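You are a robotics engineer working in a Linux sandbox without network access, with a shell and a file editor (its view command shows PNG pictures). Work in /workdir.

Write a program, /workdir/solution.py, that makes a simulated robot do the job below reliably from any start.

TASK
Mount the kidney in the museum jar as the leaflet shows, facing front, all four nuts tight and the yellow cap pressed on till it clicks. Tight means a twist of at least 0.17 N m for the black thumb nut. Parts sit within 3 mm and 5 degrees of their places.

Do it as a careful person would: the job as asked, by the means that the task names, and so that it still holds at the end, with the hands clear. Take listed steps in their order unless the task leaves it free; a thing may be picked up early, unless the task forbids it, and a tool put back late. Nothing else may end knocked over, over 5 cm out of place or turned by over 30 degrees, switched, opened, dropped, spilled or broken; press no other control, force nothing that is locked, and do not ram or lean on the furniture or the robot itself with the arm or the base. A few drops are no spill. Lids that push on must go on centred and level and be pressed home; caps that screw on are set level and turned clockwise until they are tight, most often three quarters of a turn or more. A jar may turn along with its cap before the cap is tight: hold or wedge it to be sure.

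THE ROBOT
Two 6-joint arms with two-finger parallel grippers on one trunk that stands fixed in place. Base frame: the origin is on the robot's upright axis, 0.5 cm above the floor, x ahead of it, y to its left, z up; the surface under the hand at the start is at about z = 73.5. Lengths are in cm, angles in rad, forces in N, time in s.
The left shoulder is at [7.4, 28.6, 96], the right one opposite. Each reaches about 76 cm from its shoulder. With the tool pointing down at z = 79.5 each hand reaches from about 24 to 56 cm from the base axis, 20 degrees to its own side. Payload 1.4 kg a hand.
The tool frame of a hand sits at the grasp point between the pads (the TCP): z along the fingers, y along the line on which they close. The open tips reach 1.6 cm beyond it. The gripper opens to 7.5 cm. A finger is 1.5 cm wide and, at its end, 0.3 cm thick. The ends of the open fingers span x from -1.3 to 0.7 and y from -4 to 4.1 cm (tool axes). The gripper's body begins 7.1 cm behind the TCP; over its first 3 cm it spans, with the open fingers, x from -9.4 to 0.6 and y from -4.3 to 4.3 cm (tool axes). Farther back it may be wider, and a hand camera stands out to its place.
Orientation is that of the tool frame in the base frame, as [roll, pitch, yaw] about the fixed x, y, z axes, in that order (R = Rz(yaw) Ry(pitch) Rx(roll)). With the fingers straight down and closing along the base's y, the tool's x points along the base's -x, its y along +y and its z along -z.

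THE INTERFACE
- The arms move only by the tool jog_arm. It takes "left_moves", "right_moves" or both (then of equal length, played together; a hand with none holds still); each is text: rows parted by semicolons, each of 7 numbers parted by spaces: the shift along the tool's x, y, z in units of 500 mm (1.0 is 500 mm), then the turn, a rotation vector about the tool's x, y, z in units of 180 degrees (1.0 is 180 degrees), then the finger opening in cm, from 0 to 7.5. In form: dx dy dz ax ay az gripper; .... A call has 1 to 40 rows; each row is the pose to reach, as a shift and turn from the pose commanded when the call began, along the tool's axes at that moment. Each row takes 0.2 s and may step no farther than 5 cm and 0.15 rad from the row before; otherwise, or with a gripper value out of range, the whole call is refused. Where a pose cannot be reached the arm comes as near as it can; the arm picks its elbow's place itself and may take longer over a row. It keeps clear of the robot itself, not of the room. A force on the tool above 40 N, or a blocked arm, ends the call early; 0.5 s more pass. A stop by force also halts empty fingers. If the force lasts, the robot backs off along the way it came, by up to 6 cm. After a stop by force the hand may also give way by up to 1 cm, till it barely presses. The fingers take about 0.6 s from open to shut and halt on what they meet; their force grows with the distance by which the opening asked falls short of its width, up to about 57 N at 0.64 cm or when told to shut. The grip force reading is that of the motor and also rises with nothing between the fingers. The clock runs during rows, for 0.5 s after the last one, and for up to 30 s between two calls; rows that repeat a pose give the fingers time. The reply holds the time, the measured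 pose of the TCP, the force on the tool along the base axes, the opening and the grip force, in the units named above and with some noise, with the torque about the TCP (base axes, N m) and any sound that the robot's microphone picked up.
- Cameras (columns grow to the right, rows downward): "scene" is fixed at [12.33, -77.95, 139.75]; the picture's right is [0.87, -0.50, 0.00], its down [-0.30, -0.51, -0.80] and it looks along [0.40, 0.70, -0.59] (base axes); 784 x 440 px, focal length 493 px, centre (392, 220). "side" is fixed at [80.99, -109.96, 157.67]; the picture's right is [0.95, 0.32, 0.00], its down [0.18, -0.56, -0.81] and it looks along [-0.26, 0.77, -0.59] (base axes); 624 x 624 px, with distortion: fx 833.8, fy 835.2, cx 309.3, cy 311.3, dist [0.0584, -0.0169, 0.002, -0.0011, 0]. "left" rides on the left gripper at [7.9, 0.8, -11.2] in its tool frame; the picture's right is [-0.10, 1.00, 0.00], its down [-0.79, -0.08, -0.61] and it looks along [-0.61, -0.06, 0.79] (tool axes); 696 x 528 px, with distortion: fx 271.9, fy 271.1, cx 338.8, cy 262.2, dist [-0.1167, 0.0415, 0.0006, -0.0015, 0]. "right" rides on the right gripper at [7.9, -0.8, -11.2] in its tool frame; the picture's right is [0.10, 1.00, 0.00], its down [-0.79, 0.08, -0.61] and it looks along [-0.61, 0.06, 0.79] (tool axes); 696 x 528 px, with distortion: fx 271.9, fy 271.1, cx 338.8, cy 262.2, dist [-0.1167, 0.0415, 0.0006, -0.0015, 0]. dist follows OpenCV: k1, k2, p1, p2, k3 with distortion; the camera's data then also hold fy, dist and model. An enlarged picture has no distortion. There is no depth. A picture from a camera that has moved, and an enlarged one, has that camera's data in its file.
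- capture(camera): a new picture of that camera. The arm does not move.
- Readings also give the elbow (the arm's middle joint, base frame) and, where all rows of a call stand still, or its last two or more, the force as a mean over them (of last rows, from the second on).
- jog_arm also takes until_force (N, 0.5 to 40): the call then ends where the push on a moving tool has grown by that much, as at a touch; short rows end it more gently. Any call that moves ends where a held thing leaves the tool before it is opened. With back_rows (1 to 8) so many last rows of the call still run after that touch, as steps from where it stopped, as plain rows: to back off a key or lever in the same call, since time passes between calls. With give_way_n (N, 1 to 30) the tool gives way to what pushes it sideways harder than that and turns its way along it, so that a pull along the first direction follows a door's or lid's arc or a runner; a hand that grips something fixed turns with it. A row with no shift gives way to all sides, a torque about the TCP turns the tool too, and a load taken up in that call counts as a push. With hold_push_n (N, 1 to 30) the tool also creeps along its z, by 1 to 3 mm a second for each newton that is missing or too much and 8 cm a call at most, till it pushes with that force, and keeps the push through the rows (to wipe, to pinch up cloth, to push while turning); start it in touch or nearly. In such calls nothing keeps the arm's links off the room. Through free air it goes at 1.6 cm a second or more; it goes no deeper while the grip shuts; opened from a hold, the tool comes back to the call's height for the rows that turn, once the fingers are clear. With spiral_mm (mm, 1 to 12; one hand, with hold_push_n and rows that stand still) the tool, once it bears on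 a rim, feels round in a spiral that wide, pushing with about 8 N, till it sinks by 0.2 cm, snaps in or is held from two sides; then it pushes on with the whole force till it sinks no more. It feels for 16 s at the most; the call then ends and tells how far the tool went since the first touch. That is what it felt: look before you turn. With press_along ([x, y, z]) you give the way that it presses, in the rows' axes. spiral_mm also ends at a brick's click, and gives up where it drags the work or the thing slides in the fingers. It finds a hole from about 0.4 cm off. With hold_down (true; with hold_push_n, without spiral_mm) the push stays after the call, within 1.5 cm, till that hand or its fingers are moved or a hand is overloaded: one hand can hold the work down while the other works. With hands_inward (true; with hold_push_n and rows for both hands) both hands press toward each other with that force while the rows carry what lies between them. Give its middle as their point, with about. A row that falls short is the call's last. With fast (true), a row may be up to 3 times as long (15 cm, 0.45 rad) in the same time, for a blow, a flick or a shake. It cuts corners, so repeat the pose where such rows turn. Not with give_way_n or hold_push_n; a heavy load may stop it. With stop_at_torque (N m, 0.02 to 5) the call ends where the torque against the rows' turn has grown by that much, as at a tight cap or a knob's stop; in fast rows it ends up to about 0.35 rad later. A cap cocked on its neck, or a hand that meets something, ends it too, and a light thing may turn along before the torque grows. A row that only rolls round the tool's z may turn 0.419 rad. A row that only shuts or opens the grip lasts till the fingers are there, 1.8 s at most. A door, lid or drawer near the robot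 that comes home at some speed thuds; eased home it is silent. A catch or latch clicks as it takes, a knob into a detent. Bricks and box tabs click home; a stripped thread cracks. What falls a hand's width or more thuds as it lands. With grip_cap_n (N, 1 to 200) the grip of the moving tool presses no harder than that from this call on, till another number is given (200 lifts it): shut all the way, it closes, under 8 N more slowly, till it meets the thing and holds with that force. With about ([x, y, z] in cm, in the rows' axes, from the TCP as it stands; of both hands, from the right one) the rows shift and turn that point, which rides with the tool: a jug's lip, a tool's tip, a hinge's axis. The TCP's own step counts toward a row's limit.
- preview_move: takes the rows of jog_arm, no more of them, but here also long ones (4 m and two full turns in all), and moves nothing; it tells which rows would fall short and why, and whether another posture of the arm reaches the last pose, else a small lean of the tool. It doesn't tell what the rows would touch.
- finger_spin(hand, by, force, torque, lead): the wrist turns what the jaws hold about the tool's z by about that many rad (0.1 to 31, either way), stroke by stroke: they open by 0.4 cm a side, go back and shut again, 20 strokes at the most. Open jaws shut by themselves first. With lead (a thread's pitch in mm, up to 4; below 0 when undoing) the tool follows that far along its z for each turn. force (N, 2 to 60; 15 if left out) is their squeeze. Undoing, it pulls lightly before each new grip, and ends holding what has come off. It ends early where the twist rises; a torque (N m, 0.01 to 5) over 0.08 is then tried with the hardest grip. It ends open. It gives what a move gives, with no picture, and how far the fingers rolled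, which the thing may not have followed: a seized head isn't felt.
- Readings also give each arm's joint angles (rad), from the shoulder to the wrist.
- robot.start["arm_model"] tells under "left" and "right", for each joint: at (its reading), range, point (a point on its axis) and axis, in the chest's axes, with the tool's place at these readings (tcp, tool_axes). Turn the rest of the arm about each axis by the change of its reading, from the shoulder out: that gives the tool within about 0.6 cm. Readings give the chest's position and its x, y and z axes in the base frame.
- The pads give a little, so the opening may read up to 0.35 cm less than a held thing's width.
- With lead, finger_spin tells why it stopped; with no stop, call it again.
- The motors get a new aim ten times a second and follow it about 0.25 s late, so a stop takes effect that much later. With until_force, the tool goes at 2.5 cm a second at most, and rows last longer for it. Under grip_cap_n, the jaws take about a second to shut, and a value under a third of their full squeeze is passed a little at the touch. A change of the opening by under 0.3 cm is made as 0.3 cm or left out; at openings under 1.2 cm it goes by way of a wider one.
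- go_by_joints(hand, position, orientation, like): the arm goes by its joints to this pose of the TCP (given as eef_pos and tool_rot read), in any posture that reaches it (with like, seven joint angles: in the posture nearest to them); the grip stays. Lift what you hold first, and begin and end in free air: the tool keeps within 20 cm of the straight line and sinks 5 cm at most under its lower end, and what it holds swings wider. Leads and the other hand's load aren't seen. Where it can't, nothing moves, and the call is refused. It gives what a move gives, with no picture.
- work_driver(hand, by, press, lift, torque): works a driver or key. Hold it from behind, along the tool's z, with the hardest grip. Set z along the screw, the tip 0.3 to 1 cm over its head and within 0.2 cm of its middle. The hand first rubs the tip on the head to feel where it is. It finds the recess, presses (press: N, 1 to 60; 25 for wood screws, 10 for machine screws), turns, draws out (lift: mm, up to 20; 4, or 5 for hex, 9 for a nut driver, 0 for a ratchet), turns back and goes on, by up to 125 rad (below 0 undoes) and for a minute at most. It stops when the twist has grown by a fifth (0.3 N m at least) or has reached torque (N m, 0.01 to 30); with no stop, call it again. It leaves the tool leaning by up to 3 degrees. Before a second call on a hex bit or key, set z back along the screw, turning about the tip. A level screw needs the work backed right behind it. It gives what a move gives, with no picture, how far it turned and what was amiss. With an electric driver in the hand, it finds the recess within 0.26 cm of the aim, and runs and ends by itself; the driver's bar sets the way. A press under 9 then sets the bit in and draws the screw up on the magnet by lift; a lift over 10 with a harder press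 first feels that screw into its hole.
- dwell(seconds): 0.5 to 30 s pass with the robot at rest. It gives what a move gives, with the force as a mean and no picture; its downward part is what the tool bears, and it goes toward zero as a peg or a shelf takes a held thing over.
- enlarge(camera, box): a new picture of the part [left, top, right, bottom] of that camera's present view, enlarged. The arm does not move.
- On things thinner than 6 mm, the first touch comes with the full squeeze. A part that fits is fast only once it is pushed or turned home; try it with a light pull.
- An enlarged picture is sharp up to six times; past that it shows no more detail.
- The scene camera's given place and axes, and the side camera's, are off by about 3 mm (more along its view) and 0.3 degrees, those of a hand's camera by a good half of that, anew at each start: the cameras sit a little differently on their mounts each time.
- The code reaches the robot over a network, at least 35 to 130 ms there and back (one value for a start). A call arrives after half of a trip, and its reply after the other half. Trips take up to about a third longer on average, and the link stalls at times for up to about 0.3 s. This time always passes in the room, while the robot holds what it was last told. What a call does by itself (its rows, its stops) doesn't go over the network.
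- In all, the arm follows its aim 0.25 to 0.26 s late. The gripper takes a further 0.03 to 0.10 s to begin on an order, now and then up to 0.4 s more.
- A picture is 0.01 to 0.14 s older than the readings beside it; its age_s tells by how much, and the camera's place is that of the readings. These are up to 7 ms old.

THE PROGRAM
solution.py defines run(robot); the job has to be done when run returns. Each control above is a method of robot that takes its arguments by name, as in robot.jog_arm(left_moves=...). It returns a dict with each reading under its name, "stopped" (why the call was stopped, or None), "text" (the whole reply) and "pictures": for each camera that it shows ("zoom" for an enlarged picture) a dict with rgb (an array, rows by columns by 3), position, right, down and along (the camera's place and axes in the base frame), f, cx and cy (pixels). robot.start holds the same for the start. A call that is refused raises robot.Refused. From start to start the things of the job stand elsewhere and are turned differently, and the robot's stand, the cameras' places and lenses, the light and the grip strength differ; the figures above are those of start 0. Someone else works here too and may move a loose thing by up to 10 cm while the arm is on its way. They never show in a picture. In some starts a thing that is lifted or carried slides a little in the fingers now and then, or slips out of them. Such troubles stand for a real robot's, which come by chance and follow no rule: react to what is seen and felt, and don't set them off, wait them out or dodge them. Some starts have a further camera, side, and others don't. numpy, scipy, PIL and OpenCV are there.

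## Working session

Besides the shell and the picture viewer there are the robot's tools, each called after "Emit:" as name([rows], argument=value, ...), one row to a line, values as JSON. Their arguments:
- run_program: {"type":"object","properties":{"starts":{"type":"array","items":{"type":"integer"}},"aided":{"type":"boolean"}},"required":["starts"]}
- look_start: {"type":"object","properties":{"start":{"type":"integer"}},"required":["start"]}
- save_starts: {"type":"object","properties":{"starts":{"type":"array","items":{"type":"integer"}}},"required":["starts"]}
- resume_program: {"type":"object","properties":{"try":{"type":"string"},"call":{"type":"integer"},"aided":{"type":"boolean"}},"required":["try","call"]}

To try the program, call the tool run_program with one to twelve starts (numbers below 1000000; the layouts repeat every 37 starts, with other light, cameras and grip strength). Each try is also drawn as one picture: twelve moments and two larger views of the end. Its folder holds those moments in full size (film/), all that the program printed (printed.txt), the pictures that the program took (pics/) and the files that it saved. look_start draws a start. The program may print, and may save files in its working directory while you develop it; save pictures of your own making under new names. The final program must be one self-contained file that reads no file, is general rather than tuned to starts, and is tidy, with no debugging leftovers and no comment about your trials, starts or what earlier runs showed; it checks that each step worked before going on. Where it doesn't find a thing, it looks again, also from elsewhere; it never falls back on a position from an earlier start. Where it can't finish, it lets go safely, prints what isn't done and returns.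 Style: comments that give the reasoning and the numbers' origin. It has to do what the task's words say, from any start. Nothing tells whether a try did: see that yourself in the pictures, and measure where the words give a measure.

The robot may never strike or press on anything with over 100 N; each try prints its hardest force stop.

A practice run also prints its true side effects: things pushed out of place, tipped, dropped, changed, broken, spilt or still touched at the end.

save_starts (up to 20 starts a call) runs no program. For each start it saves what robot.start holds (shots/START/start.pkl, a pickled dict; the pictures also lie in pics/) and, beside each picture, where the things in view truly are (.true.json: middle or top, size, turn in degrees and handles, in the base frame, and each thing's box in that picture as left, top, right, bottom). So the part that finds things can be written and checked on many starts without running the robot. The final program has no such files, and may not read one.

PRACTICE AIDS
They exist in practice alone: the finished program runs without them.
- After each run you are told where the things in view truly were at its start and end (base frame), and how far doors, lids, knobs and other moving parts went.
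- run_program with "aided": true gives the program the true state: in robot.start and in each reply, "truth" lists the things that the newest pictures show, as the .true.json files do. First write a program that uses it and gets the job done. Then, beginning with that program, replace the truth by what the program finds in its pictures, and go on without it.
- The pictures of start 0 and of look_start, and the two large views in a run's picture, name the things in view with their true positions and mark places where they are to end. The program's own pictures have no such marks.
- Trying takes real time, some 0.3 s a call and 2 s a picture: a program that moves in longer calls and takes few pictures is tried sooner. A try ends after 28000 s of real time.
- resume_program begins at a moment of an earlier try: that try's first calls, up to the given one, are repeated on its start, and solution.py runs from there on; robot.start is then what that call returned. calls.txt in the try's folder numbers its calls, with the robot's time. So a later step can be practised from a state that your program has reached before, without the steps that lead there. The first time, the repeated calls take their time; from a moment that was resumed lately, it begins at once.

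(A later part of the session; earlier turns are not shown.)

```bash
cd /workdir && cat p/8_job.py
```

```text
# ---------------------------------------------------------------------------
# The job.
# ---------------------------------------------------------------------------

class Job(Slider):
    NUT_GRIP = 1.1         # the pads' height on a nut: the fingertips then clear the lid by 3 mm
    NUT_OPENING = 3.6
    # A nut is tight from 0.17 N m. Friction and noise add up to 0.08 to the reading; the jar turns along at 0.6.
    TIGHT, AMPLY_TIGHT = 0.27, 0.33

    def __init__(self, robot):
        super().__init__(robot)
        self.snapped = False

    # -- How each part is held and where it goes ------------------------------

    def sheet_fitting(self, sheet):
        """By the top edge, where the hand keeps clear of the kidney and of the jar's studs. There is no
        room to open the fingers inside the jar, so the sheet slides the last bit down its groove alone."""
        x, heading, lean = grid((-4.3, -3.3, -1.5, 1.5, 3.3, 4.3), (0, np.pi), np.arange(30, 88, 3) * DEG).T
        grips, hand = shift(x, 0, SHEET_HEIGHT - 0.45) @ leaning(heading, lean), hand_balls(1.1)
        seat, free = shift(0, REAR_GROOVE if sheet is self.plate else FRONT_GROOVE, JAR_FLOOR), 2.0
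        tools = shift(z=free) @ seat @ grips
        room = np.minimum(box_distance(apply(tools, hand[:, :3]), self.jar.shape.boxes),
                          box_distance(apply(grips, hand[:, :3]), sheet.shape.boxes)) - hand[:, 3]
        room = np.c_[room, hand_shape(1.1).distance(apply(inv(tools), self.jar.shape.points)) + 0.1]
        return Fitting([sheet], grips[room.min(1) > 0.1], 0.45, 50, seat[None], grid(both(5.1), [0], [0]),
                       FLANGE_TOP - JAR_FLOOR, free, spots=((-2, 0, SHEET_HEIGHT), (2, 0, SHEET_HEIGHT)))

    def gasket_fitting(self):
        """Across the middle of a long side. On its rest the fingertips can reach past it."""
        y, heading, lean = grid(both(4.05), [0, np.pi], np.arange(15, 56, 2.5) * DEG).T
        under = (self.gasket.pose @ shift(0, y) - self.table.pose)[:, 2, 3]
        z = np.clip(PAD_HEIGHT - under, GASKET_THICKNESS, PAD_HEIGHT - 0.08)
        return Fitting([self.gasket], shift(0, y, z) @ leaning(heading, lean), 2.5, 15,
                       shift(z=FLANGE_TOP) @ turn("z", [0, np.pi]), np.c_[STUDS, np.zeros(4)], STUD_TOP - FLANGE_TOP,
                       0.3, spots=tuple(grid(both(4.3), both(4.05), [GASKET_THICKNESS])))

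    def lid_fitting(self):
        """By the neck; where that is hard to get at, by its top and with the very fingertips."""
        z = FLANGE_TOP + GASKET_THICKNESS
        fitting = Fitting([self.lid], round_grips(1.9), 2.0, 45,
                          shift(z=z) @ turn("z", [0, np.pi]), np.c_[STUDS, np.zeros(4)], STUD_TOP - z, 0)
        return fitting if self.best_grip(fitting)[0] > self.EASY else replace(fitting, grips=round_grips(2.3, 0.3, 2))

    def nut_fitting(self, stud):
        loose = [nut for nut in self.nuts if nut.placed and nut.parent is not self.jar]
        return Fitting(loose, round_grips(1.0), NUT_WIDTH, 30, shift(*stud, LID_TOP) @ ANY_TURN, np.zeros((1, 3)),
                       STUD_TOP - LID_TOP, THREAD_START, THREAD_START)

    def cap_fitting(self):
        seat = shift(*self.lid.value[:2, 3], LID_TOP - LID_THICKNESS + NECK_TOP - CAP_DEPTH)
        return Fitting([self.cap], round_grips(1.0), CAP_WIDTH, 15, seat @ ANY_TURN, np.zeros((1, 3)),
                       CAP_DEPTH, 0.3, CAP_SNAP)

    # -- Making the work reachable ---------------------------------------------

    def nearer_arm(self, thing):
        return min(self.arms, key=lambda arm: norm((arm.shoulder.pose - thing.pose)[:3, 3]))

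    def turn_jar_for_sheets(self):
        """Turn the jar so that the sheets go in with ease. Those out of reach yet can be had in any grip,
        by turning the holder."""
        tasks = []
        for sheet in self.family(self.holder)[1:]:
            fitting = self.sheet_fitting(sheet)
            ease, arm, _, _ = self.best_grip(fitting)
            if ease > self.EASY:
                easy = self.ease_of_taking(arm, sheet, fitting) > self.EASY
                tasks.append((arm, replace(fitting, grips=fitting.grips[easy])))
            else:
                tasks.append((self.nearer_arm(sheet), fitting))

        def ease_at(poses):
            return np.min([self.ease_at_jar(*task, poses, self.holder.pose).max(-1) for task in tasks], 0)
        if ease_at(self.jar.pose) < self.EASY:
            self.bring_in_reach(self.jar, ease_at, 0, 40)

    def turn_holder(self):
        """Turn the holder so that the nearer arm can take its sheets with grips that also do at the jar."""
        arm = self.nearer_arm(self.holder)
        fittings = [self.sheet_fitting(sheet) for sheet in self.family(self.holder)[1:]]

        def ease_of(fitting, poses):
            tools = shift(z=[[0], [self.RISE]]) @ fitting.things[0].value @ fitting.grips
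            taking = arm.solve(poses[..., None, None, :, :] @ tools)[1].min(-2)
            return np.minimum(taking, self.ease_at_jar(arm, fitting, self.jar.pose, poses) + 0.5).max(-1)
        self.bring_in_reach(self.holder, lambda poses: np.min([ease_of(f, poses) for f in fittings], 0), 8, 84)

    def draw_lid(self, inward):
        """Where the lid's neck lies too far out, draw it 3 cm nearer. The fingertips would slide on its
        glass, so the hand is rolled a little and hooks the corner of one into the nearest hole."""
        holes = np.c_[STUDS, np.full(4, LID_THICKNESS)]
        opening, corner = 3.0, (0.45, -1.62, 1.6)
        grips = round_grips(0) @ shift(*PAD) @ turn("z", 12 * DEG) @ inv(shift(*corner))
        arm, tool = self.point_at(self.lid, holes[np.argmax(apply(self.lid.pose, holes) @ inward)], grips, opening, 4)
        for way in np.arange(-0.3, 3.1, 0.3):
            arm.kick(shift(*way * inward) @ tool, np.clip(2 * way, 0, 2) * inward - [0, 0, 3])
            log('draw', way, (arm.pose - tool)[:3, 3], arm.force)
        self.lid.value = shift(*(arm.pose - tool)[:2, 3] / 2) @ self.lid.value
        self.lid.may_slide(1.2)
        self.withdraw(arm)
        self.confirm([self.lid], self.eyes(arm))

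    # -- The steps. Each can be begun anew after a mishap. -----------------------

    def find_fingers(self):
        for arm in self.arms:
            arm.find_fingers()

    def find_all(self):
        """Find what stands on the table. Where someone else has moved a thing, that is its place from now on."""
        before = {thing: thing.pose for thing in self.homes if thing is not self.sliding}
        things = [self.gasket, self.holder, self.jar, self.lid]
        # A fallen lid may cover the small parts, so they aren't checked again before it is on.
        things += [thing for thing in (self.cap, *self.nuts) if not thing.placed or self.lid.parent is self.jar]
        self.survey([thing for thing in things if thing.parent is self.table or not thing.placed])
        for thing in self.holder, self.jar:
            if thing not in self.homes or thing in before and norm((thing.pose - before[thing])[:2, 3]) > 2.5:
                self.homes[thing] = thing.pose
        self.sliding = None

    def on_seat(self, fitting):
        """The part that is on that seat or over it, if any."""
        name, place = (fitting.things + self.nuts)[0].name, fitting.seats[0][:2, 3]
        return next((t for t in self.family(self.jar) if t.name == name and norm(t.value[:2, 3] - place) < 1.5), None)

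    def sits(self, thing, fitting):
        """Grooves, studs and neck guide a part that is down to well within 3 mm; one that has missed them
        or is cocked stands high."""
        step = min((gap(seat, thing.value) for seat in fitting.seats), key=lambda step: abs(step[5]))
        return norm(step[:2]) < 0.5 and step[2] < fitting.rest + 0.15 and (thing.round or norm(step[3:]) < 4 * DEG)

    def fit(self, fitting):
        """Bring a part to its seat, unless one is there already, and check that it sits. One that
        doesn't is pushed down lightly, or taken and put on anew where it has no spot for that."""
        thing = self.on_seat(fitting)
        if not thing:
            self.set_upright(fitting)
        if not thing or not (self.sits(thing, fitting) or fitting.spots):
            arm = next((arm for arm in self.arms if arm.held), None)
            arm = arm or self.fetch(replace(fitting, things=[thing]) if thing else fitting)
            thing = arm.held
            self.place(arm, fitting)
        elif not self.sits(thing, fitting):
            self.press(thing, fitting, max(fitting.spots, key=lambda spot: apply(thing.pose, [spot])[0, 2]), 4)
        if not self.sits(thing, fitting):
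            raise Trouble(f"the {thing.name} doesn't sit right")
        return thing

    def fit_sheet(self, sheet):
        if not sheet.known:
            raise Trouble(f"the {sheet.name} has fallen, and can't be taken up lying flat")
        fitting = self.sheet_fitting(sheet)
        if sheet.parent is self.holder and self.best_grip(fitting)[0] < self.EASY:
            self.turn_jar_for_sheets()
            if self.best_grip(fitting)[0] < self.EASY:
                self.turn_holder()
        self.fit(fitting)
        sheet.tracked = False      # in its groove it can't move, and it shows badly through the glass

    def fit_gasket(self):
        self.lay_anew(self.gasket_fitting())
        self.fit(self.gasket_fitting())

    def fit_lid(self):
        arm, grips = self.nearer_arm(self.lid), self.lid_fitting().grips
        for _ in range(3):
            ease = self.comfort(arm, self.lid.pose @ grips, ignoring=self.things, spare=0.1)
            if self.lid.parent is self.table and ease.max() < 1.0:
                self.draw_lid(np.r_[unit((arm.shoulder.pose - self.lid.pose)[:2, 3]), 0])
        self.lay_anew(self.lid_fitting())
        self.fit(self.lid_fitting())

    def round_nut(self, nut, headings, lean):
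        return shift(*nut.pose[:3, 3] + [0, 0, self.NUT_GRIP]) @ leaning(headings, lean)

    def plan_stroke(self, nut):
        """The wrists can't point straight down at the jar's top. A hand turns a nut by swinging round it,
        leaning; this finds the arm, lean and clockwise headings of the longest such stroke. It is made
        blind, so unless it gets very short it keeps 2 cm from the full reach, where the readings run off."""
        headings = np.arange(168, -169, -8) * DEG
        raised = shift(z=LID_TOP + THREAD_START - nut.value[2, 3])
        options = []
        for arm in self.arms:
            for lean in np.arange(20, 57, 4) * DEG:
                poses = raised @ self.round_nut(nut, headings, lean)
                ease = self.comfort(arm, poses, self.NUT_OPENING, [nut], THREAD_START)
                reach = inverse(inv(arm.shoulder.pose) @ poses)[1]
                for spare, enough in (2, np.inf), (1.1, 7):
                    runs = np.split(headings, np.flatnonzero(np.r_[True, ((ease < 0.5) | (reach < spare))[1:]]))
                    stroke = max(runs, key=len)[1:]
                    options.append((min(len(stroke), enough) + spare - 4 * abs(lean - 35 * DEG), arm, lean, stroke))
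        _, arm, lean, headings = max(options, key=lambda option: option[0])
        if len(headings) < 4:
            raise Trouble("neither hand can turn the nut")
        return arm, lean, headings

    def gap_under(self, nut, arm):
        """By sight, how far a nut still is from the lid."""
        around = apply(nut.pose, grid(both(3), both(3), (-1.5, 2)))
        self.confirm([nut], self.eyes(arm), around)
        log('gap %.3f' % (nut.value[2, 3] - LID_TOP))
        return nut.value[2, 3] - LID_TOP

    def swing_back(self, arm, postures):
        """Open the fingers and go back to the first of a stroke's postures. The robot may stop once
        for a wrist that is still wound up, and once where a finger that touches the nut comes free."""
        for _ in range(3):
            with suppress(Trouble):
                arm.fingers(self.NUT_OPENING)
                return arm.follow(postures[norm(postures - arm.q).argmin()::-1], 7)
        raise Trouble("the fingers don't come free of the nut")

    def run_down(self, nut, arm, lean, headings):
        """Turn a nut down to the lid with a grip so light that the fingers slip when it gets there."""
        force, idle = 14, 0
        per_stroke = PITCH * np.ptp(headings) / (2 * np.pi)
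        left = self.gap_under(nut, arm)
        while left > 0.015:
            count = int(np.clip(left / per_stroke, 1, 6))
            nut.value = shift(z=-min(left, count * per_stroke) / 2) @ nut.value
            nut.loosen([0.01, 0.01, count * per_stroke / 2, 0.01, 0.01, 0])
            for _ in range(count):
                poses = self.round_nut(nut, headings, lean)
                postures = arm.solve(poses)[0]
                arm.settle(poses[0], within=0.15, tries=3)
                self.pinch(arm, nut, NUT_WIDTH, force)
                with suppress(Slipped):
                    arm.follow(postures, 7)
                self.swing_back(arm, postures)
            before, left = left, self.gap_under(nut, arm)
            if before - left < 0.4 * count * per_stroke:
                if left < 0.04:
                    return
                force, idle = force + 8, idle + 1
                if idle == 4:
                    raise Trouble("the nut doesn't go down its thread")

    def twist(self, arm, postures):
        """Turn a gripped nut in small steps, and return the most twist that lasted for three of them. It
        shows in the torque reading and, at 9 N m a rad, in how far the soft wrist stays behind its command."""
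        twists, most = [0, 0], 0
        with suppress(Slipped):
            for posture in postures[1:]:
                aim = posture + arm.trim
                arm.play([(arm.told + aim) / 2] + [aim] * 4)
                twists.append(min(arm.torque[2], 9 * (jacobian(arm.q) @ (arm.q - posture))[5]))
                log('twist %.2f' % twists[-1], arm.torque[2], arm.width)
                most = max(most, np.mean(twists[-3:]))
                if most > self.AMPLY_TIGHT:
                    break
        return most

    def tighten(self, nut, arm, lean, headings):
        """With the hardest grip, turn on till the nut is tight, by a full turn at most."""
        for _ in range(int(2 * np.pi / np.ptp(headings)) + 1):
            poses, before = self.round_nut(nut, headings, lean), self.jar.pose
            postures = arm.solve(poses)[0]
            arm.settle(poses[0], within=0.12)
            self.pinch(arm, nut, NUT_WIDTH, 200)
            twist = self.twist(arm, postures)
            self.swing_back(arm, postures)
            self.jar.may_slide(0.15)
            nut.loosen([0, 0, 0.02, 0, 0, 0])
            left = self.gap_under(nut, arm)
            if twist > self.TIGHT:
                if left > 0.06:
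                    raise Trouble("the nut jams above the lid")
                return
            if abs(gap(before, self.jar.pose)[5]) > 5 * DEG:
                raise Trouble("the jar turns along with the nut")
        raise Trouble("the nut doesn't get tight")

    def fit_nut(self, stud):
        nut = self.fit(self.nut_fitting(stud))
        arm, lean, headings = self.plan_stroke(nut)
        log('stroke', arm.side, lean / DEG, headings[[0, -1]] / DEG)
        poses = self.round_nut(nut, headings, lean)
        arm.fingers(self.NUT_OPENING)
        self.travel(arm, shift(z=2) @ poses[len(poses) // 2], poses)
        self.gap_under(nut, arm)
        poses = self.round_nut(nut, headings[len(headings) // 2::-1], lean)
        arm.settle(shift(z=1.3) @ poses[0], within=0.15)
        arm.glide(poses[0])
        arm.follow(arm.solve(poses)[0])
        self.run_down(nut, arm, lean, headings)
        self.tighten(nut, arm, lean, headings)
        self.withdraw(arm)

    def fit_cap(self):
        fitting = self.cap_fitting()
        self.fit(fitting)
        self.snapped = self.snapped or self.press(self.cap, fitting, (0, 0, CAP_HEIGHT), 36)      # it takes up to 25 N
        if not self.snapped and self.offset(self.cap, fitting.seats[0])[2] > 0.3 * CAP_SNAP:
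            raise Trouble("the cap hasn't clicked home")

    def finish(self):
        for arm in self.arms:
            self.park(arm)

    def steps(self):
        yield "finding the fingertips", self.find_fingers
        yield "finding the parts", self.find_all
        yield "the blue plate in the rear groove", lambda: self.fit_sheet(self.plate)
        yield "the kidney mount in the front groove", lambda: self.fit_sheet(self.mount)
        yield "putting the holder back", lambda: self.put_back(self.holder)
        yield "the gasket on the jar", self.fit_gasket
        yield "the lid on the gasket", self.fit_lid
        for number, stud in enumerate(STUDS, 1):
            yield f"nut {number} on and tight", lambda stud=stud: self.fit_nut(stud)
        yield "the cap pressed on", self.fit_cap
        yield "clearing the hands", self.finish

    # -- Mishaps -----------------------------------------------------------------

    def trace(self, thing, arm):
        """Look whether a part that has slipped out has dropped onto its seat or back into its slot."""
        last = thing.pose
        thing.placed = False
        self.upset |= {thing, self.cap, *self.nuts}
        for parent, T in self.landings:
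            if parent is not self.table and norm((parent.pose @ T - last)[:2, 3]) < 2:
                saved = self.belief.save()
                thing.put(parent, T, self.slip(thing))
                if found(self.look(self.eyes(arm), self.group(thing))[thing]):
                    return
                self.belief.restore(saved)

    def set_upright(self, fitting):
        for arm in self.arms:
            if arm.held and self.landings[0][1][2, 2] < 0.99:      # a mishap came while it was being turned over
                self.set_down(arm)
        for thing in fitting.things:
            for _ in range(5):
                if thing.parent is self.table and thing.value[2, 2] < 0.9:
                    self.tip_up(thing, fitting)

    def recover(self):
        """Get the hands out from among the things, and find out anew where everything is."""
        self.on_reply(self.robot.dwell(seconds=1.5))
        self.upset.add(self.gasket)
        for arm in self.arms:
            thing = arm.held
            if thing and arm.width < 0.08:
                arm.held = None
                arm.fingers(4.5)
                self.trace(thing, arm)
            elif thing:
                thing.loosen(2 * self.slip(thing))
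            elif arm.opening < arm.width - 0.1:
                arm.fingers(min(arm.width + 1.2, 7.5))
            for _ in range(4):
                if self.room(arm, arm.q, ignoring=[self.other(arm)]) < 1.5:
                    self.withdraw(arm)
        self.find_all()

    def attempt(self, step):
        """Do a step, beginning it anew after a mishap. Tells whether it got done."""
        for tries in range(5):
            try:
                if tries:
                    self.recover()
                step()
                return True
            except (Trouble, self.robot.Refused) as trouble:
                print(f"Mishap: {trouble}")
        return False

    def give_up(self):
        for action in self.set_down, self.park:
            for arm in self.arms:
                try:
                    action(arm)
                except (Trouble, self.robot.Refused) as trouble:
                    print(f"Mishap: {trouble}")


def run(robot):
    job = Job(robot)
    steps = list(job.steps())
    for done, (_, step) in enumerate(steps):
        if not job.attempt(step):
            job.give_up()
            print("Not done: " + "; ".join(name for name, _ in steps[done:]))
            return
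    print("The kidney is mounted and the jar is closed.")
```

```bash
cd /workdir && cat p/7_slide.py p/9_dev.py t6.py t8.py
```

```text
# ---------------------------------------------------------------------------
# Sliding things on the table. The wrists bend too little to take the sheets
# from any side, so the holder, and at times the jar, is turned toward the arm
# first, and afterwards put back.
# ---------------------------------------------------------------------------

def slid(T, steps):
    """A pose on the table after steps of x, y and yaw."""
    x, y, yaw = np.moveaxis(steps, -1, 0)
    return shift(x, y) @ T @ turn("z", yaw)


def slide_between(A, B):
    return np.concatenate([(B - A)[..., :2, 3], wrap(yaw_of(B) - yaw_of(A))[..., None]], -1)


ARC = np.array([1, 1, 7])      # weighs such a step: a turn counts as its arc at the edge of the holder or jar


@dataclass
class Hold:
    grips: np.ndarray      # tool poses on the thing, at several leans
    width: float           # of the thing between the fingers
    approach: np.ndarray   # the shift from which they come
    drawback: float        # what it costs in merit, being less firm than others


class Slider(Handler):
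    def __init__(self, robot):
        super().__init__(robot)
        self.homes = {}        # where the things that get slid have to end
        self.sliding = None    # the one that is being slid just now

    def holds(self, thing):
        """The ways to hold a thing for sliding it."""
        if thing is self.jar:      # across the flange
            places = [(6.7, 0, 13.75, 0, 3.0, 0)]
        else:                      # across a front block, or aslant across one or two, to clear the kidney
            places = [(5, -3.4, 2.6, 0, 2.76, 0), (5, -2.41, 2.6, 49, 4.2, 0), (5.16, -3.4, 2.6, 25, 3.25, 0.8)]
        for x, y, z, slant, width, drawback in places:
            for side in -1, 1:
                way = shift(side * x, y, z) @ turn("z", (90 + side * slant) * DEG)
                approach = shift(z=2) if thing is self.jar else way @ shift(-2, 0, 1.2) @ inv(way)
                yield Hold(way @ leaning(0, np.arange(22, 62, 3) * DEG), width, approach, drawback)

    def space(self, thing, poses):
        """For each of some poses of a thing, its clearance from the other things."""
        points = apply(poses, thing.shape.points)
        return np.min([box_distance(apply(inv(t.pose), points), t.shape.boxes).min(-1)
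                       for t in self.things if t.known and thing not in t.chain()], 0)

    def lay_anew(self, fitting):
        """Where no grip does both to take a flat part and to fit it, lay the part near by, where one does."""
        thing, options = fitting.things[0], []
        if thing.parent is not self.table or self.best_grip(fitting)[0] > 0.3:
            return
        now, steps = thing.value, grid(np.arange(-20, 21, 2), np.arange(-24, 25, 3), np.arange(-60, 61, 20) * DEG)
        goals = slid(shift(z=-now[2, 3]) @ thing.pose, steps[norm(steps * ARC).argsort()])
        goals = goals[(self.space(thing, goals) > 2) & self.on_top(goals[:, :2, 3])]
        for arm in self.arms:
            ease = self.ease_of_taking(arm, thing, fitting)
            grip = fitting.grips[ease.argmax()]
            for goal in goals[(arm.solve(goals @ grip)[1] > 2 * self.EASY) & (ease.max() > 0.1)][:100]:
                thing.value = inv(self.table.pose) @ goal
                if self.ease_of_taking(arm, thing, replace(fitting, grips=grip[None])) > 0.8 * min(ease.max(), 1):
                    options.append((min(self.best_grip(fitting)[0], 2.5) + min(ease.max(), 1), arm, grip, thing.value))
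            thing.value = now
        if options:
            _, arm, grip, T = max(options, key=lambda option: option[0])
            log('lay anew', arm.side, short(now), short(T), len(options))
            self.take_up(arm, thing, grip, fitting)
            self.landings = [(self.table, T)]
            self.set_down(arm)
            self.confirm([thing], self.eyes(arm))

    def plan_slide(self, thing, goals, merits, least):
        """The step to the best of some goals that a hand can slide a thing to with at least so much ease,
        with that arm and its hold."""
        steps, family, options = slide_between(thing.pose, goals), self.family(thing), []
        for hold in self.holds(thing):
            for arm in self.arms:
                at_first = np.min([self.comfort(arm, thing.pose @ T @ hold.grips, hold.width + 0.7, [thing])
                                   for T in (np.eye(4), hold.approach)], 0)
                usable = hold.grips[(at_first > 0.4) & (arm.solve(thing.pose @ hold.grips)[1] > least)]
                at_last = arm.solve(goals[:, None] @ usable)[1]
                options += [(merits[i] + 0.1 * min(ease.max(), at_first.max(), 3) - hold.drawback, steps[i], arm, hold,
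                             usable[ease > least]) for i, ease in enumerate(at_last) if (ease > least).any()]
        for _, step, arm, hold, usable in sorted(options, key=lambda option: -option[0]):
            path, opening = slid(thing.pose, np.linspace(step, 0, 5)), hold.width + 0.7
            space = self.space(thing, path)
            if space.min() < min(space[-1] - 0.01, 1.0):
                continue
            ease = self.comfort(arm, thing.pose @ usable, opening, [thing])
            for T in path[0] @ hold.approach, *path:
                left = ease > 0.4
                ease[left] = np.minimum(ease[left], self.comfort(arm, T @ usable[left], opening, family, 0.5))
            if ease.max() > 0.4:
                return step, arm, usable[ease.argmax()], hold.width, hold.approach
        return None

    def drag(self, arm, thing, width, step):
        """Shut the fingers on a thing and move it by a step. The soft arm has to be told ahead of where it is."""
        start, on_tool = thing.pose, inv(arm.pose) @ thing.pose
        length, told, riding = norm(step * ARC), 0, on_tool

        def gone(T):
            return (slide_between(start, T) * ARC) @ unit(step * ARC)

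        if thing is self.jar:      # the inner finger may meet the top of a groove's rib, 0.6 cm before the flange
            self.pinch(arm, thing, width, 50, more=0.75)
        else:
            self.pinch(arm, thing, width, 20)
        for second_go in False, True:
            if second_go:          # the grip yields by up to 10 degrees: see by how much, and make up for it
                thing.may_slide(0.7)
                self.look(self.eyes(arm)[::-1], self.family(thing))
                riding = inv(arm.pose) @ thing.pose
            # A lead of 2.5 cm is more than twice what the jar takes: then the thing is up against something.
            while gone(thing.pose) < length - 0.2 and told < gone(arm.pose @ on_tool) + 2.5:
                stride = np.clip(length - gone(thing.pose), 0.25, 0.6)
                T = slid(start, step * (told + stride) / length) @ inv(on_tool)
                if arm.solve(T)[1] < 0.05:
                    break
                told += stride
                arm.kick(T)
                thing.value = slid(thing.value, slide_between(thing.pose, arm.pose @ riding))
                log('slide %.1f %.1f of %.1f' % (told, gone(thing.pose), length), short(inv(start) @ arm.pose @ on_tool), arm.width, arm.torque)

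    def slide(self, thing, step, arm, grip, width, approach):
        """Go to a thing, slide it by a step, let go and see where it has got to."""
        way_in = arm.solve(arm.line(thing.pose @ grip, thing.pose @ approach @ grip))[0]
        arm.fingers(max(width + 1.5, width + 0.7, key=lambda opening: self.room(arm, way_in, opening).min()))
        self.travel(arm, thing.pose @ approach @ grip, slid(thing.pose, np.linspace(0, step, 3)) @ grip)
        arm.settle(thing.pose @ approach @ grip, within=0.2)
        self.confirm([thing], [arm.camera])
        for share in 1, 0.5, 0:
            T = shift(*approach[:3, 3] * share) @ grip
            arm.glide(thing.pose @ T, 0.5)
            self.look([arm.camera], self.family(thing))
            arm.settle(thing.pose @ T, within=0.12, tries=4)
        self.sliding = thing
        self.drag(arm, thing, width, step)
        arm.back_off(arm.pose)
        arm.fingers(max(width, arm.width) + 0.6)
        arm.back_off(thing.pose @ approach @ inv(thing.pose) @ arm.pose)
        thing.may_slide(0.5)
        self.confirm([thing], self.eyes(arm))
        self.sliding = None

    def slide_to_best(self, thing, goals, merit):
        """Slide a thing till none of the goals has much more merit than where it stands."""
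        merits = np.concatenate([merit(goals[i:i + 60]) for i in range(0, len(goals), 60)])      # lots spare memory
        for _ in range(4):
            better = merits > merit(thing.pose) + 0.7
            choice = thing, goals[better], merits[better]
            plan = better.any() and (self.plan_slide(*choice, 1.5) or self.plan_slide(*choice, 0.5))
            log('plan', thing.name, merit(thing.pose), merits.max(), plan and (plan[0] * [1, 1, 57.3], plan[1].side, short(plan[2])))
            if not plan:
                break
            self.slide(thing, *plan)

    def round_home(self, thing, distance, angle):
        """Poses within these limits of where a thing stood. The jar is only turned: held by
        its top, it would tip sooner than slide."""
        x, y, _ = slide_between(self.homes[thing], thing.pose)
        places = ([x], [y]) if thing is self.jar else [np.linspace(-distance, distance, 9)] * 2
        steps = grid(*places, np.arange(-angle, angle + 1, 4) * DEG)
        return slid(self.homes[thing], steps[(norm(steps[:, :2]) <= distance) | (thing is self.jar)])

    def bring_in_reach(self, thing, ease_at, distance, angle):
        """Move a thing, as little as will do and within these limits, to where the work on it is easy."""
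        def merit(poses):
            ease, step = ease_at(poses), slide_between(self.homes[thing], poses)
            too_far = (abs(step[..., 2]) / DEG - angle).clip(0, None)
            return 2.5 * np.tanh(ease.clip(0, None) / 1.2) + ease.clip(None, 0) - 0.1 * norm(step * ARC) - 0.3 * too_far
        self.slide_to_best(thing, self.round_home(thing, distance, angle), merit)

    def far(self, thing, poses):
        """Things may end 5 cm and 30 degrees from where they stood: the share of that which poses take up."""
        step = slide_between(self.homes[thing], poses)
        return np.maximum(norm(step[..., :2]) / 5, abs(step[..., 2]) / (30 * DEG))

    def put_back(self, thing):
        if self.far(thing, thing.pose) > 0.6:
            self.slide_to_best(thing, self.round_home(thing, 4, 24), lambda poses: -2 * self.far(thing, poses))
        if self.far(thing, thing.pose) > 0.92:
            raise Trouble(f"I can't get the {thing.name} back to its place")




# ===== development harness (not part of the final program) =====
import resource, time, pickle, sys, traceback, json
np.set_printoptions(precision=2, suppress=True, linewidth=200)
DEV = dict(calls=0, pics=0, t0=time.time(), n=0, bench=None, truth={}, clock=0, save=True)
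LOGF = open('log.txt', 'a')


def log(*a):
    print('[%d %.0fs]' % (DEV['calls'], time.time() - DEV['t0']), *a, file=LOGF, flush=True)


def short(T):
    e = Rotation.from_matrix(T[:3, :3]).as_euler('xyz') / DEG
    return '(%.2f %.2f %.2f | %.1f %.1f %.1f)' % (*T[:3, 3], *e)


class Spy:
    def __init__(s, robot, start=None):
        s.r = robot; s.start = start or robot.start; s.Refused = getattr(robot, 'Refused', None)

    def __getattr__(s, name):
        f = getattr(s.r, name)

        def g(**kw):
            DEV['calls'] += 1
            r = f(**kw)
            DEV['clock'] = r.get('clock', DEV['clock'])
            if 'left_width' in r: DEV['last'] = r
            if name in ('enlarge', 'capture'): DEV['pics'] += 1
            if r.get('truth'): DEV['truth'] = r['truth']
            extra = [l for l in r['text'].split('\n') if l and not l.startswith(('clock', 'left_', 'right_', 'chest', 'left joints allow', 'right joints allow'))]
            if r['stopped'] or (extra and name not in ('enlarge', 'capture')): log('  <', name, r['stopped'], extra)
            return r
        return g


_observe = Belief.observe


def observe(self, views, things):
    before = {t: t.value for t in things}; t0 = time.time()
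    if isinstance(things[0], Tool):
        fits = _observe(self, views, things); log('fingers', list(fits.values()), views[0].camera.value[:3, 3]); return fits
    if DEV['save']:
        pickle.dump((state(DEV['bench']), [pack(v) for v in views], [self.frames.index(t) for t in things]), open('s%03d.pkl' % (DEV['n'] + 1), 'wb'))
    fits = _observe(self, views, things)
    t1 = time.time() - t0; DEV['n'] += 1; per = []
    for v in views:
        im = v.rgb[:, :, ::-1].copy(); s = []
        for t in things:
            o = Outline(v, t)
            if len(o.points) >= 12:
                o.search(10); m = o.matches(); s.append('%.2f' % (m @ o.weight / o.weight.sum()))
                for p, k in zip(o.pixels, m): cv2.circle(im, tuple(int(x * 8) for x in p), 7, (0, 255, 0) if k > .4 else (255, 0, 255), -1, cv2.LINE_AA, 3)
            else: s.append('-')
        per.append(v.camera.name[0] + ':' + '/'.join(s))
        if DEV['save']: cv2.imwrite('o%03d_%s.jpg' % (DEV['n'], v.camera.name[0]), im, [cv2.IMWRITE_JPEG_QUALITY, 88])
    log('o%03d' % DEV['n'], '%.1fs' % t1, ' '.join(per), '; '.join('%s %s d%.2f' % (t.name[:6], short(t.value), norm(gap(before[t], t.value)[:3])) for t in things))
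    return fits


Belief.observe = observe
_trouble = Trouble.__init__


def trouble_init(s, *a):
    Exception.__init__(s, *a); log('TROUBLE', *a)


Trouble.__init__ = trouble_init


def pack(v):
    return dict(cam=v.camera.name, f=v.f, cx=v.centre[0] + .5, cy=v.centre[1] + .5, jpg=cv2.imencode('.jpg', v.rgb[:, :, ::-1], [cv2.IMWRITE_JPEG_QUALITY, 96, cv2.IMWRITE_JPEG_SAMPLING_FACTOR, cv2.IMWRITE_JPEG_SAMPLING_FACTOR_444])[1])


_bench = Bench.__init__


def bench_init(s, robot):
    _bench(s, robot if isinstance(robot, Spy) else Spy(robot)); DEV['bench'] = s; DEV['last'] = robot.start


Bench.__init__ = bench_init
_guesses = guesses


def guesses(views, kind, table, centre):
    DEV['g'] = DEV.get('g', 0) + 1; t0 = time.time()
    if DEV['save']: pickle.dump((state(DEV['bench']), [pack(v) for v in views], kind), open('g%02d_%s.pkl' % (DEV['g'], kind), 'wb'))
    r = _guesses(views, kind, table, centre)
    log('guess %.1fs' % (time.time() - t0), kind, ' '.join('%s(%.0f %.0f %.2f)' % (c.name[0], *p[:2], s) for c, p, y, s in r[:7]))
    return r


def checkpoint(b, name):
    pickle.dump(state(b), open('cp_%s.pkl' % name, 'wb')); log('CHECKPOINT', name)


def state(b):
    F = b.belief.frames; ix = lambda f: None if f is None else F.index(f)
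    st = dict(tracked=[t.tracked for t in b.things], calls=DEV['calls'], n=DEV['n'], cov=b.belief.covariance, frames=[(f.value, ix(f.parent), f.placed) for f in F],
              arms=[(a.told, a.trim, a.opening, ix(a.held), a.tool.slack) for a in b.arms],
              start={k: ({c: {**p, 'rgb': np.zeros(p['rgb'].shape[:2] + (0,))} for c, p in v.items()} if k == 'pictures' else v) for k, v in b.robot.start.items()},
              last={k: v for k, v in DEV['last'].items() if k != 'pictures'},
              homes={ix(t): T for t, T in getattr(b, 'homes', {}).items()})
    return st


def revive(robot, st):
    if isinstance(st, str): st = pickle.load(open(st, 'rb'))
    b = [c for c in (globals().get("Job"), globals().get("Handler"), Bench) if c][0](Spy(robot, st['start'])); F = b.belief.frames
    b.on_reply(st['last']); DEV['last'] = st['last']
    b.belief.covariance = st['cov']
    for f, (v, p, k) in zip(F, st['frames']): f.value, f.parent, f.placed = v, None if p is None else F[p], k
    for a, (told, trim, o, h, q) in zip(b.arms, st['arms']): a.told, a.trim, a.opening, a.held, a.tool.slack = told, trim, o, None if h is None else F[h], q if np.ndim(q) == 0 else 0
    b.homes = {F[i]: T for i, T in st['homes'].items()}
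    DEV['calls'], DEV['n'] = st['calls'], st['n']
    for t, k in zip(b.things, st.get('tracked', [])): t.tracked = k
    return b



_attempt = Job.attempt


def attempt(s, step):
    DEV['step'] = DEV.get('step', -1) + 1
    log('===== STEP', DEV['step'], list(s.steps())[DEV['step']][0], 'clock', DEV['clock'], 'MB', resource.getrusage(resource.RUSAGE_SELF).ru_maxrss // 1024)
    if DEV['step'] > 1: checkpoint(s, '%02d' % DEV['step'])
    return _attempt(s, step)


Job.attempt = attempt


def part(robot, first, last, cp=None):
    b = revive(robot, cp) if cp else Job(robot); DEV['step'] = first - 1
    for name, step in list(b.steps())[first:last + 1]:
        if not b.attempt(step): print('FAILED', name); break
    else: checkpoint(b, '%02d' % (last + 1))
    return b


import warnings; warnings.simplefilter('ignore')
_kick = Arm.kick
def kick(s, T, force=(0,0,0)):
    r = _kick(s, T, force); log('   kick', r*1000, 'trim', s.trim[0]*1000); return r
Arm.kick = kick
_tie = Arm.tie
def tie(s):
    a = s.told - s.q; _tie(s); log('   tie', a*1000, (s.told - s.q)*1000, s.adrift)
Arm.tie = tie
def run(robot):
    b=part(robot,11,12,'/workdir/runs/062_start121/cp_11.pkl')

import warnings; warnings.simplefilter('ignore')
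_follow = Arm.follow
RNG = np.random.default_rng(int(time.time()))
DROPPED = set()
def follow(s, corners, pace=4.0):
    if s.held and pace == 2.5 and s.held.name not in DROPPED:
        DROPPED.add(s.held.name)
        c = np.vstack([s.q, np.atleast_2d(corners)]); u = RNG.uniform(0.15, 0.6) * (len(c) - 1); i = int(u)
        _follow(s, np.vstack([c[1:i + 1], c[i] + (u - i) * (c[i + 1] - c[i])]), pace)
        print('drop', s.held.name, short(s.held.pose))
        s.fingers(s.width + 1.2); s.fingers(0, 20)
        raise Slipped('test drop')
    return _follow(s, corners, pace)
Arm.follow = follow
def run(robot):
    b = Job(robot)
    for i in 0, 1, 5, 6:
        DEV['step'] = i - 1
        if not b.attempt(list(b.steps())[i][1]): print('FAILED', i); break
```

```bash
cd /workdir && cat p/4_arms.py; sed -n 96,180p p/1_base.py
```

```text
# ---------------------------------------------------------------------------
# Cameras and arms.
# ---------------------------------------------------------------------------

class Camera(Frame):
    def __init__(self, robot, belief, name, parent, parent_as_read, spread):
        self.robot, self.name, self.lens = robot, name, robot.start["pictures"][name]
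        T = shift(*self.lens["position"])
        T[:3, :3] = Rotation.from_matrix(np.array([self.lens[k] for k in ("right", "down", "along")]).T).as_matrix()
        super().__init__(belief, inv(parent_as_read) @ T, parent, spread)
        self.size = np.array(self.lens["rgb"].shape[1::-1])

    def pixels(self, seen):
        """Where points given in the camera's axes fall in its plain, distorted picture."""
        flat = (seen[..., :2] / np.maximum(seen[..., 2:], 0.1)).clip(-3, 3)
        k1, k2 = self.lens.get("dist", (0, 0))[:2]
        r2 = (flat ** 2).sum(-1, keepdims=True)
        return flat * (1 + k1 * r2 + k2 * r2 ** 2) * self.lens["f"] + [self.lens["cx"], self.lens["cy"]]

    def sees(self, points):
        pixels = self.pixels(apply(inv(self.pose), points))
        return (pixels > 3).all(1) & (pixels < self.size - 3).all(1) & ~self.belief.hidden(self.pose[:3, 3], points)

    def look(self, points=None, margin=1.0):
        """A picture, enlarged as far as it still holds these points with a margin in cm."""
        box = np.r_[0, 0, self.size]
        if points is not None:
            seen = apply(inv(self.pose), points)
            pixels = self.pixels(np.vstack([seen + [m, m, 0] for m in both(margin)])).clip(0, self.size)
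            low, high = pixels.min(0), pixels.max(0)
            size = self.size * np.clip(((high - low) / self.size).max(), 1 / 6, 1)
            corner = np.clip((low + high - size) / 2, 0, self.size - size)
            box = np.r_[corner, corner + size]
        reply = self.robot.enlarge(camera=self.name, box=box.round().astype(int).tolist())
        return View(reply["pictures"]["zoom"], self)


def row_length(A, B):
    """The size of a step from A to B in cm, such that a row's 0.15 rad count as much as its 5 cm."""
    D = inv(A) @ B
    return np.maximum(norm(D[..., :3, 3]), 5 / 0.15 * Rotation.from_matrix(D[..., :3, :3]).magnitude())


class Arm:
    """One arm. Motion is planned in joint readings and sent as rows of tool poses."""

    FRICTION = np.array([2.8, 5.7, 2.2, 3.8, 3.7, 3.3]) * 1e-3      # how far a joint stops short, measured (rad)
    STIFFNESS = np.array([80, 80, 80, 10, 10, 10]) * 100.0          # measured, N cm per rad
    TREMOR = 0.06                                                   # how far a move ends off by chance, measured (cm)
    MOST_TRIM = np.array([0.01, 0.05, 0.05, 0.08, 0.08, 0.05])      # what 5 N of load take, or 1 N sideways (rad)

    def __init__(self, robot, belief, side, on_reply):
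        self.robot, self.side, self.on_reply = robot, side, on_reply
        self.outward = 1 if side == "left" else -1
        self.shoulder = Frame(belief, SHOULDERS[side], None, [0.9, 0.5, 0.6, 0.015, 0.02, 0.015])
        self.tool = Tool(belief, self.shoulder)
        self.take(robot.start)
        self.camera = Camera(robot, belief, side, self.tool, SHOULDERS[side] @ forward(self.q),
                             [0.17, 0.17, 0.25, 0.004, 0.004, 0.004])
        self.opening = 7.5
        self.told = self.q              # the posture last commanded
        self.adrift = False             # whether that is only known roughly
        self.trim = np.zeros(6)         # what has to be added to a command to make up for a load
        self.held = None

    def take(self, reply):
        """Take in new readings. The TCP reads finer than the joints do, so it refines them."""
        r, mirror = reply[self.side + "_joint angles"], -self.outward
        q = np.array([mirror * r[0], r[1], r[3] - np.pi / 2, r[4], mirror * (np.pi / 2 - r[5]), mirror * r[6]])
        J = jacobian(q)[:3]
        miss = reply[self.side + "_eef_pos"] - (SHOULDERS[self.side] @ forward(q))[:3, 3]
        self.tool.read(q + J.T @ np.linalg.solve(J @ J.T + np.eye(3) * (0.008 / 0.0006) ** 2, miss))
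        self.shoulder.shape = arm_shape(self.q)
        self.force, self.torque = (np.array(reply[self.side + key]) for key in ("_force", "_ft_torque"))
        self.width = max(float(reply[self.side + "_width"]), 0)
        self.tool.shape = hand_shape(round(self.width, 1))

    def find_fingers(self):
        """Learn how the camera sits on the hand from where it shows the fingertips."""
        hand, self.tool.shape, self.tool.placed = self.tool.shape, finger_outline(self.width), False
        view = self.camera.look(apply(self.pose, self.tool.shape.edges[:, :3]))
        self.tool.belief.observe([view], [self.tool])
        self.tool.shape, self.tool.placed = hand, True

    @property
    def q(self):
        return self.tool.readings

    @property
    def pose(self):
        return self.tool.pose

    def pose_at(self, q):
        return self.shoulder.pose @ forward(q + self.tool.error(q))

    def solve(self, T):
        """The readings at which the true tool is at T, and the ease of that posture:
        the cm of reach or the tenths of a rad to a joint's limit, whichever is less."""
        true, reach = inverse(inv(self.shoulder.pose) @ T)
        q = true - self.tool.error(true)
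        q = true - self.tool.error(q)
        reach = np.minimum(reach, inverse(forward(q))[1])
        limits = np.minimum(np.minimum(q, true) - LOWEST, HIGHEST - np.maximum(q, true)).min(-1)
        return q, np.minimum(10 * limits, reach)

    def balls(self, q, opening=None, load=True):
        """The arm at these postures as balls: their middles and their radii."""
        frames = [self.shoulder.pose @ F for F in links(q + self.tool.error(q))]
        hand = hand_balls(round(self.width if opening is None else opening, 1))
        if self.held and load:
            hand = np.vstack([hand, np.pad(apply(self.held.value, self.held.shape.points), ((0, 0), (0, 1)))])
        parts = [(frames[6], hand), (frames[3], WRIST_BALLS), (frames[2], FOREARM_BALLS)]
        return np.concatenate([apply(F, b[:, :3]) for F, b in parts], -2), np.concatenate([b[:, 3] for _, b in parts])

    def play(self, postures, openings=None, **options):
        """Send postures as rows, in as many calls as it takes."""
        postures = np.array(postures)
        openings = np.full(len(postures), self.opening) if openings is None else openings
        done = 0
        while done < len(postures):
            steps = np.array([gap(forward(self.told), T) for T in forward(postures[done:done + 40])])
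            # A rotation vector wraps round at half a turn.
            steps = steps[np.maximum.accumulate(norm(steps[:, 3:])) < 2.8]
            rows = np.c_[steps[:, :3] / 50, steps[:, 3:] / np.pi, openings[done:done + len(steps)]]
            options[self.side + "_moves"] = "; ".join(" ".join(f"{v:.6f}" for v in row) for row in rows)
            reply = self.robot.jog_arm(**options)
            done += len(steps)
            self.told, self.opening = postures[done - 1], openings[done - 1]
            self.on_reply(reply)
            why = reply["stopped"] or "out of reach" in reply["text"] and "fell short"
            if why:
                self.told, self.adrift = self.q + self.trim, True
                raise (Slipped if "left the tool" in why else Trouble)(f"the {self.side} arm {why}")

    def tie(self):
        """Rows are relative to the last command. In free air, give that anew as an absolute pose."""
        T = SHOULDERS[self.side] @ forward(self.told)
        with suppress(self.robot.Refused):
            self.on_reply(self.robot.go_by_joints(hand=self.side, position=T[:3, 3].tolist(),
                                                  orientation=Rotation.from_matrix(T[:3, :3]).as_euler("xyz").tolist()))
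            self.adrift = False

    def follow(self, corners, pace=4.0):
        """Go through postures, at most `pace` cm a row, starting and ending gently."""
        corners = np.vstack([self.told, np.atleast_2d(corners) + self.trim])
        fine = np.vstack([np.linspace(a, b, 12) for a, b in zip(corners, corners[1:])])
        T = forward(fine)
        along = np.r_[0, np.cumsum(np.maximum(row_length(T[:-1], T[1:]), 25 * np.abs(np.diff(fine, axis=0)).max(1)))]
        n = int(along[-1] / pace + 2.5)
        strides = np.minimum(np.minimum(np.arange(n), np.arange(n)[::-1]) * 0.4 + 0.4, 1)
        at = np.cumsum(strides) / strides.sum() * along[-1]
        self.play(np.array([np.interp(at, along, joint) for joint in fine.T]).T, fast=pace > 4.8)

    def line(self, T, start=None):
        """Poses about 1 cm apart on the straight way to T."""
        start = self.pose if start is None else start
        step = gap(start, T)
        n = int(max(norm(step[:3]), 20 * norm(step[3:]))) + 1
        return np.array([nudge(start, step * (i + 1) / n) for i in range(n)])

    def glide(self, T, pace=1.5):
        """Straight to T."""
        q, ease = self.solve(self.line(T))
        if ease.min() < 0.02:
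            raise Trouble(f"the {self.side} arm can't reach there")
        onward = np.tanh((q - np.vstack([self.q, q[:-1]])) / 0.001)
        self.follow(q + self.FRICTION * onward, pace)

    def back_off(self, T):
        """Slowly toward T, as far as the joints allow."""
        self.follow(np.vstack([self.q, self.solve(self.line(T))[0]]).clip(LOWEST, HIGHEST), 1.0)

    def kick(self, T, force=(0, 0, 0)):
        """A fine step to T, with the pads bearing on what they touch with a force (N). Friction holds
        each joint back, so it is told to go a little too far, then eased. Returns what they fell short by."""
        q, ease = self.solve(T)
        if ease < 0.02:
            raise Trouble(f"the {self.side} arm can't reach there")
        aim, way = q + self.wind_up(q, force), np.tanh(((q - self.q) / 0.0011) ** 3)
        if row_length(forward(self.told), forward(aim + self.trim)) > 4:
            self.follow(aim)
        self.play([aim + self.trim + extra * self.FRICTION * way for extra in (1.6, 0.5)])
        return q - self.q

    def wind_up(self, q, force):
        """The joints act as springs: how far each has to be told beyond its place for a force at the pads."""
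        return jacobian(q, PAD)[:3].T @ force / self.STIFFNESS

    def settle(self, T, points=(PAD,), within=0.06, tries=8):
        """In free air, bring points of the tool close to where they are at T. Their height matters less."""
        step = gap(self.pose, T)
        if norm(step[:3]) > 0.7 or norm(step[3:]) > 0.04:
            self.glide(T)
        for _ in range(tries):
            miss = (apply(T, points) - apply(self.pose, points)) * [1, 1, 0.5]
            if norm(miss).max() < within and norm(gap(self.pose, T)[3:]) < within / 5:
                break
            # What a joint falls short by, beyond friction and tremor, tells how far the load pulls it.
            lag = self.kick(T)
            chance = self.FRICTION + self.TREMOR * norm(inv(jacobian(self.q))[:, :3])
            self.trim = (self.trim + 0.8 * lag - 0.6 * lag.clip(-chance, chance)).clip(-self.MOST_TRIM, self.MOST_TRIM)

    def fingers(self, opening, force=None):
        """Set the opening; with a force, shut on something no harder than that."""
        self.play([self.told] * 2, [opening] * 2, **({"grip_cap_n": force} if force else {}))




# ---------------------------------------------------------------------------
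# Kinematics. Lengths and limits are those of robot.start["arm_model"], with
# each joint counted from the posture in which the upper arm stands upright and
# the forearm and the hand point straight ahead.
# ---------------------------------------------------------------------------

SHOULDERS = {"left": shift(6, 30, 96), "right": shift(6, -30, 96)}
JOINTS = [("z", (0, 0, 0)), ("y", (2, 0, 0)), ("y", (0, 0, 26.4)),
          ("y", (24.5, 0, 6)), ("z", (7.4, 0, 0)), ("x", (0, 0, 0))]
WRIST_TO_TOOL = shift(16.63, 0, -4.4) @ turn("y", np.pi / 2)
LOWEST = np.array([-2.5, -1.535, -1.3, -1.535, -1.535, -2.059])      # the elbow stays just short of straight
HIGHEST = np.array([2.5, 2.059, 1.483, 1.535, 1.535, 2.059])
PAD = (-0.05, 0.0, 1.0)    # the middle of a fingertip's gripping face, in tool axes
PAD_HEIGHT = 0.78          # how far the tip's lowest corner lies under it, at 25 to 55 degrees of lean


def links(q):
    """The frames of the six joints and of the tool, seen from the shoulder."""
    T, frames = np.eye(4), []
    for i, (axis, offset) in enumerate(JOINTS):
        T = T @ shift(*offset) @ turn(axis, q[..., i])
        frames.append(T)
    return frames + [T @ WRIST_TO_TOOL]


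def forward(q):
    return links(q)[-1]


def inverse(T):
    """Joint angles (elbow up) for tool poses seen from the shoulder, and the reach left over."""
    W = T @ inv(WRIST_TO_TOOL)
    swing = np.arctan2(W[..., 1, 3], W[..., 0, 3])
    W = turn("z", -swing) @ W
    pitch = np.arctan2(-W[..., 2, 0], W[..., 0, 0])
    out = W[..., 0, 3] - 2 - 7.4 * np.cos(pitch)
    up = W[..., 2, 3] + 7.4 * np.sin(pitch)
    upper, fore, span = 26.4, np.hypot(24.5, 6), np.hypot(out, up)
    bend = np.arccos(np.clip((span ** 2 - upper ** 2 - fore ** 2) / (2 * upper * fore), -1, 1))
    shoulder = np.arctan2(out, up) - np.arctan2(fore * np.sin(bend), upper + fore * np.cos(bend))
    elbow = bend - np.arctan2(24.5, 6)
    q = np.stack([swing, shoulder, elbow, pitch - shoulder - elbow,
                  np.arcsin(np.clip(W[..., 1, 0], -1, 1)), np.arctan2(-W[..., 1, 2], W[..., 1, 1])], -1)
    return q, upper + fore - span


def jacobian(q, point=(0, 0, 0)):
    """How a point of the tool shifts and turns (shoulder axes) with each joint."""
    *frames, tool = links(q)
    axes = np.array([F[:3, "xyz".index(axis)] for F, (axis, _) in zip(frames, JOINTS)])
    levers = apply(tool, [point]) - [F[:3, 3] for F in frames]
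    return np.vstack([np.cross(axes, levers).T, axes.T])


def weight_torques(q):
    """What the arm's own weight puts on each joint (N m), from rough masses of its links."""
    frames = links(q)
    p = [F[..., :3, 3] / 100 for F in frames]
    masses = [(1, 1.2, (p[1] + p[2]) / 2), (2, 0.9, (p[2] + p[3]) / 2),
              (3, 0.8, 0.3 * p[3] + 0.7 * p[4]), (5, 0.8, p[5] + 0.08 * frames[5][..., :3, 0])]
    return np.stack([sum((np.cross(at - p[j], [0, 0, -9.8 * kg]) * frames[j][..., :3, "xyz".index(axis)]).sum(-1)
                         for link, kg, at in masses if link >= j)
                     for j, (axis, _) in enumerate(JOINTS)], -1)


def leaning(heading, lean):
    """A tool with its pads at the origin, closing level, leant from straight down toward a heading."""
    return turn("z", heading) @ turn("y", np.pi - lean) @ inv(shift(*PAD))
```

```bash
cd /workdir && grep -l "has fallen" runs/*/printed.txt runs/*/log.txt 2>/dev/null; ls runs | wc -l; ls runs/065_start147 runs/065_start147/film; du -sh runs; df -h . | tail -1; for f in runs/*/log.txt; do awk -v f=$f '/===== STEP/{s=$5} /TROUBLE.*left the tool/{print f, s}' $f; done | awk '{print $2}' | sort -n | uniq -c
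```

```text
runs/047_start89/printed.txt
runs/058_start96/printed.txt
runs/064_start140/printed.txt
runs/065_start147/printed.txt
runs/047_start89/log.txt
runs/058_start96/log.txt
runs/064_start140/log.txt
226
runs/065_start147:
calls.txt
film
film.png
pics
printed.txt
solution.py

runs/065_start147/film:
00_0s.png
01_20s.png
02_45s.png
03_64s.png
04_79s.png
05_97s.png
06_126s.png
07_150s.png
08_177s.png
09_208s.png
10_245s.png
11_274s.png
25G	runs
/dev/vda        252G   27G   55G  33% /
      8 2
      5 3
      3 5
      2 6
      3 7
      1 8
      1 9
      3 10
      2 11
      1 12
```

```bash
cd /workdir && for f in runs/*/log.txt; do awk -v f=$f '/===== STEP/{s=$5} /TROUBLE.*left the tool/{if (s<=6) print f, s}' $f; done; for f in runs/*/log.txt; do grep -q "STEP 4" $f && grep -q "STEP 2" $f && echo $f; done | sed 's/.*start//; s/\/.*//' | sort -nu | wc -l
```

```text
runs/030_start14/log.txt 2
runs/030_start14/log.txt 3
runs/043_start73/log.txt 6
runs/045_start49/log.txt 2
runs/045_start60/log.txt 6
runs/046_start49/log.txt 2
runs/047_start89/log.txt 3
runs/049_start13/log.txt 2
runs/058_start102/log.txt 2
runs/058_start104/log.txt 2
runs/058_start96/log.txt 3
runs/060_start108/log.txt 5
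runs/060_start109/log.txt 3
runs/060_start109/log.txt 5
runs/061_start2/log.txt 5
runs/062_start120/log.txt 3
runs/064_start139/log.txt 2
runs/064_start140/log.txt 2
99
```

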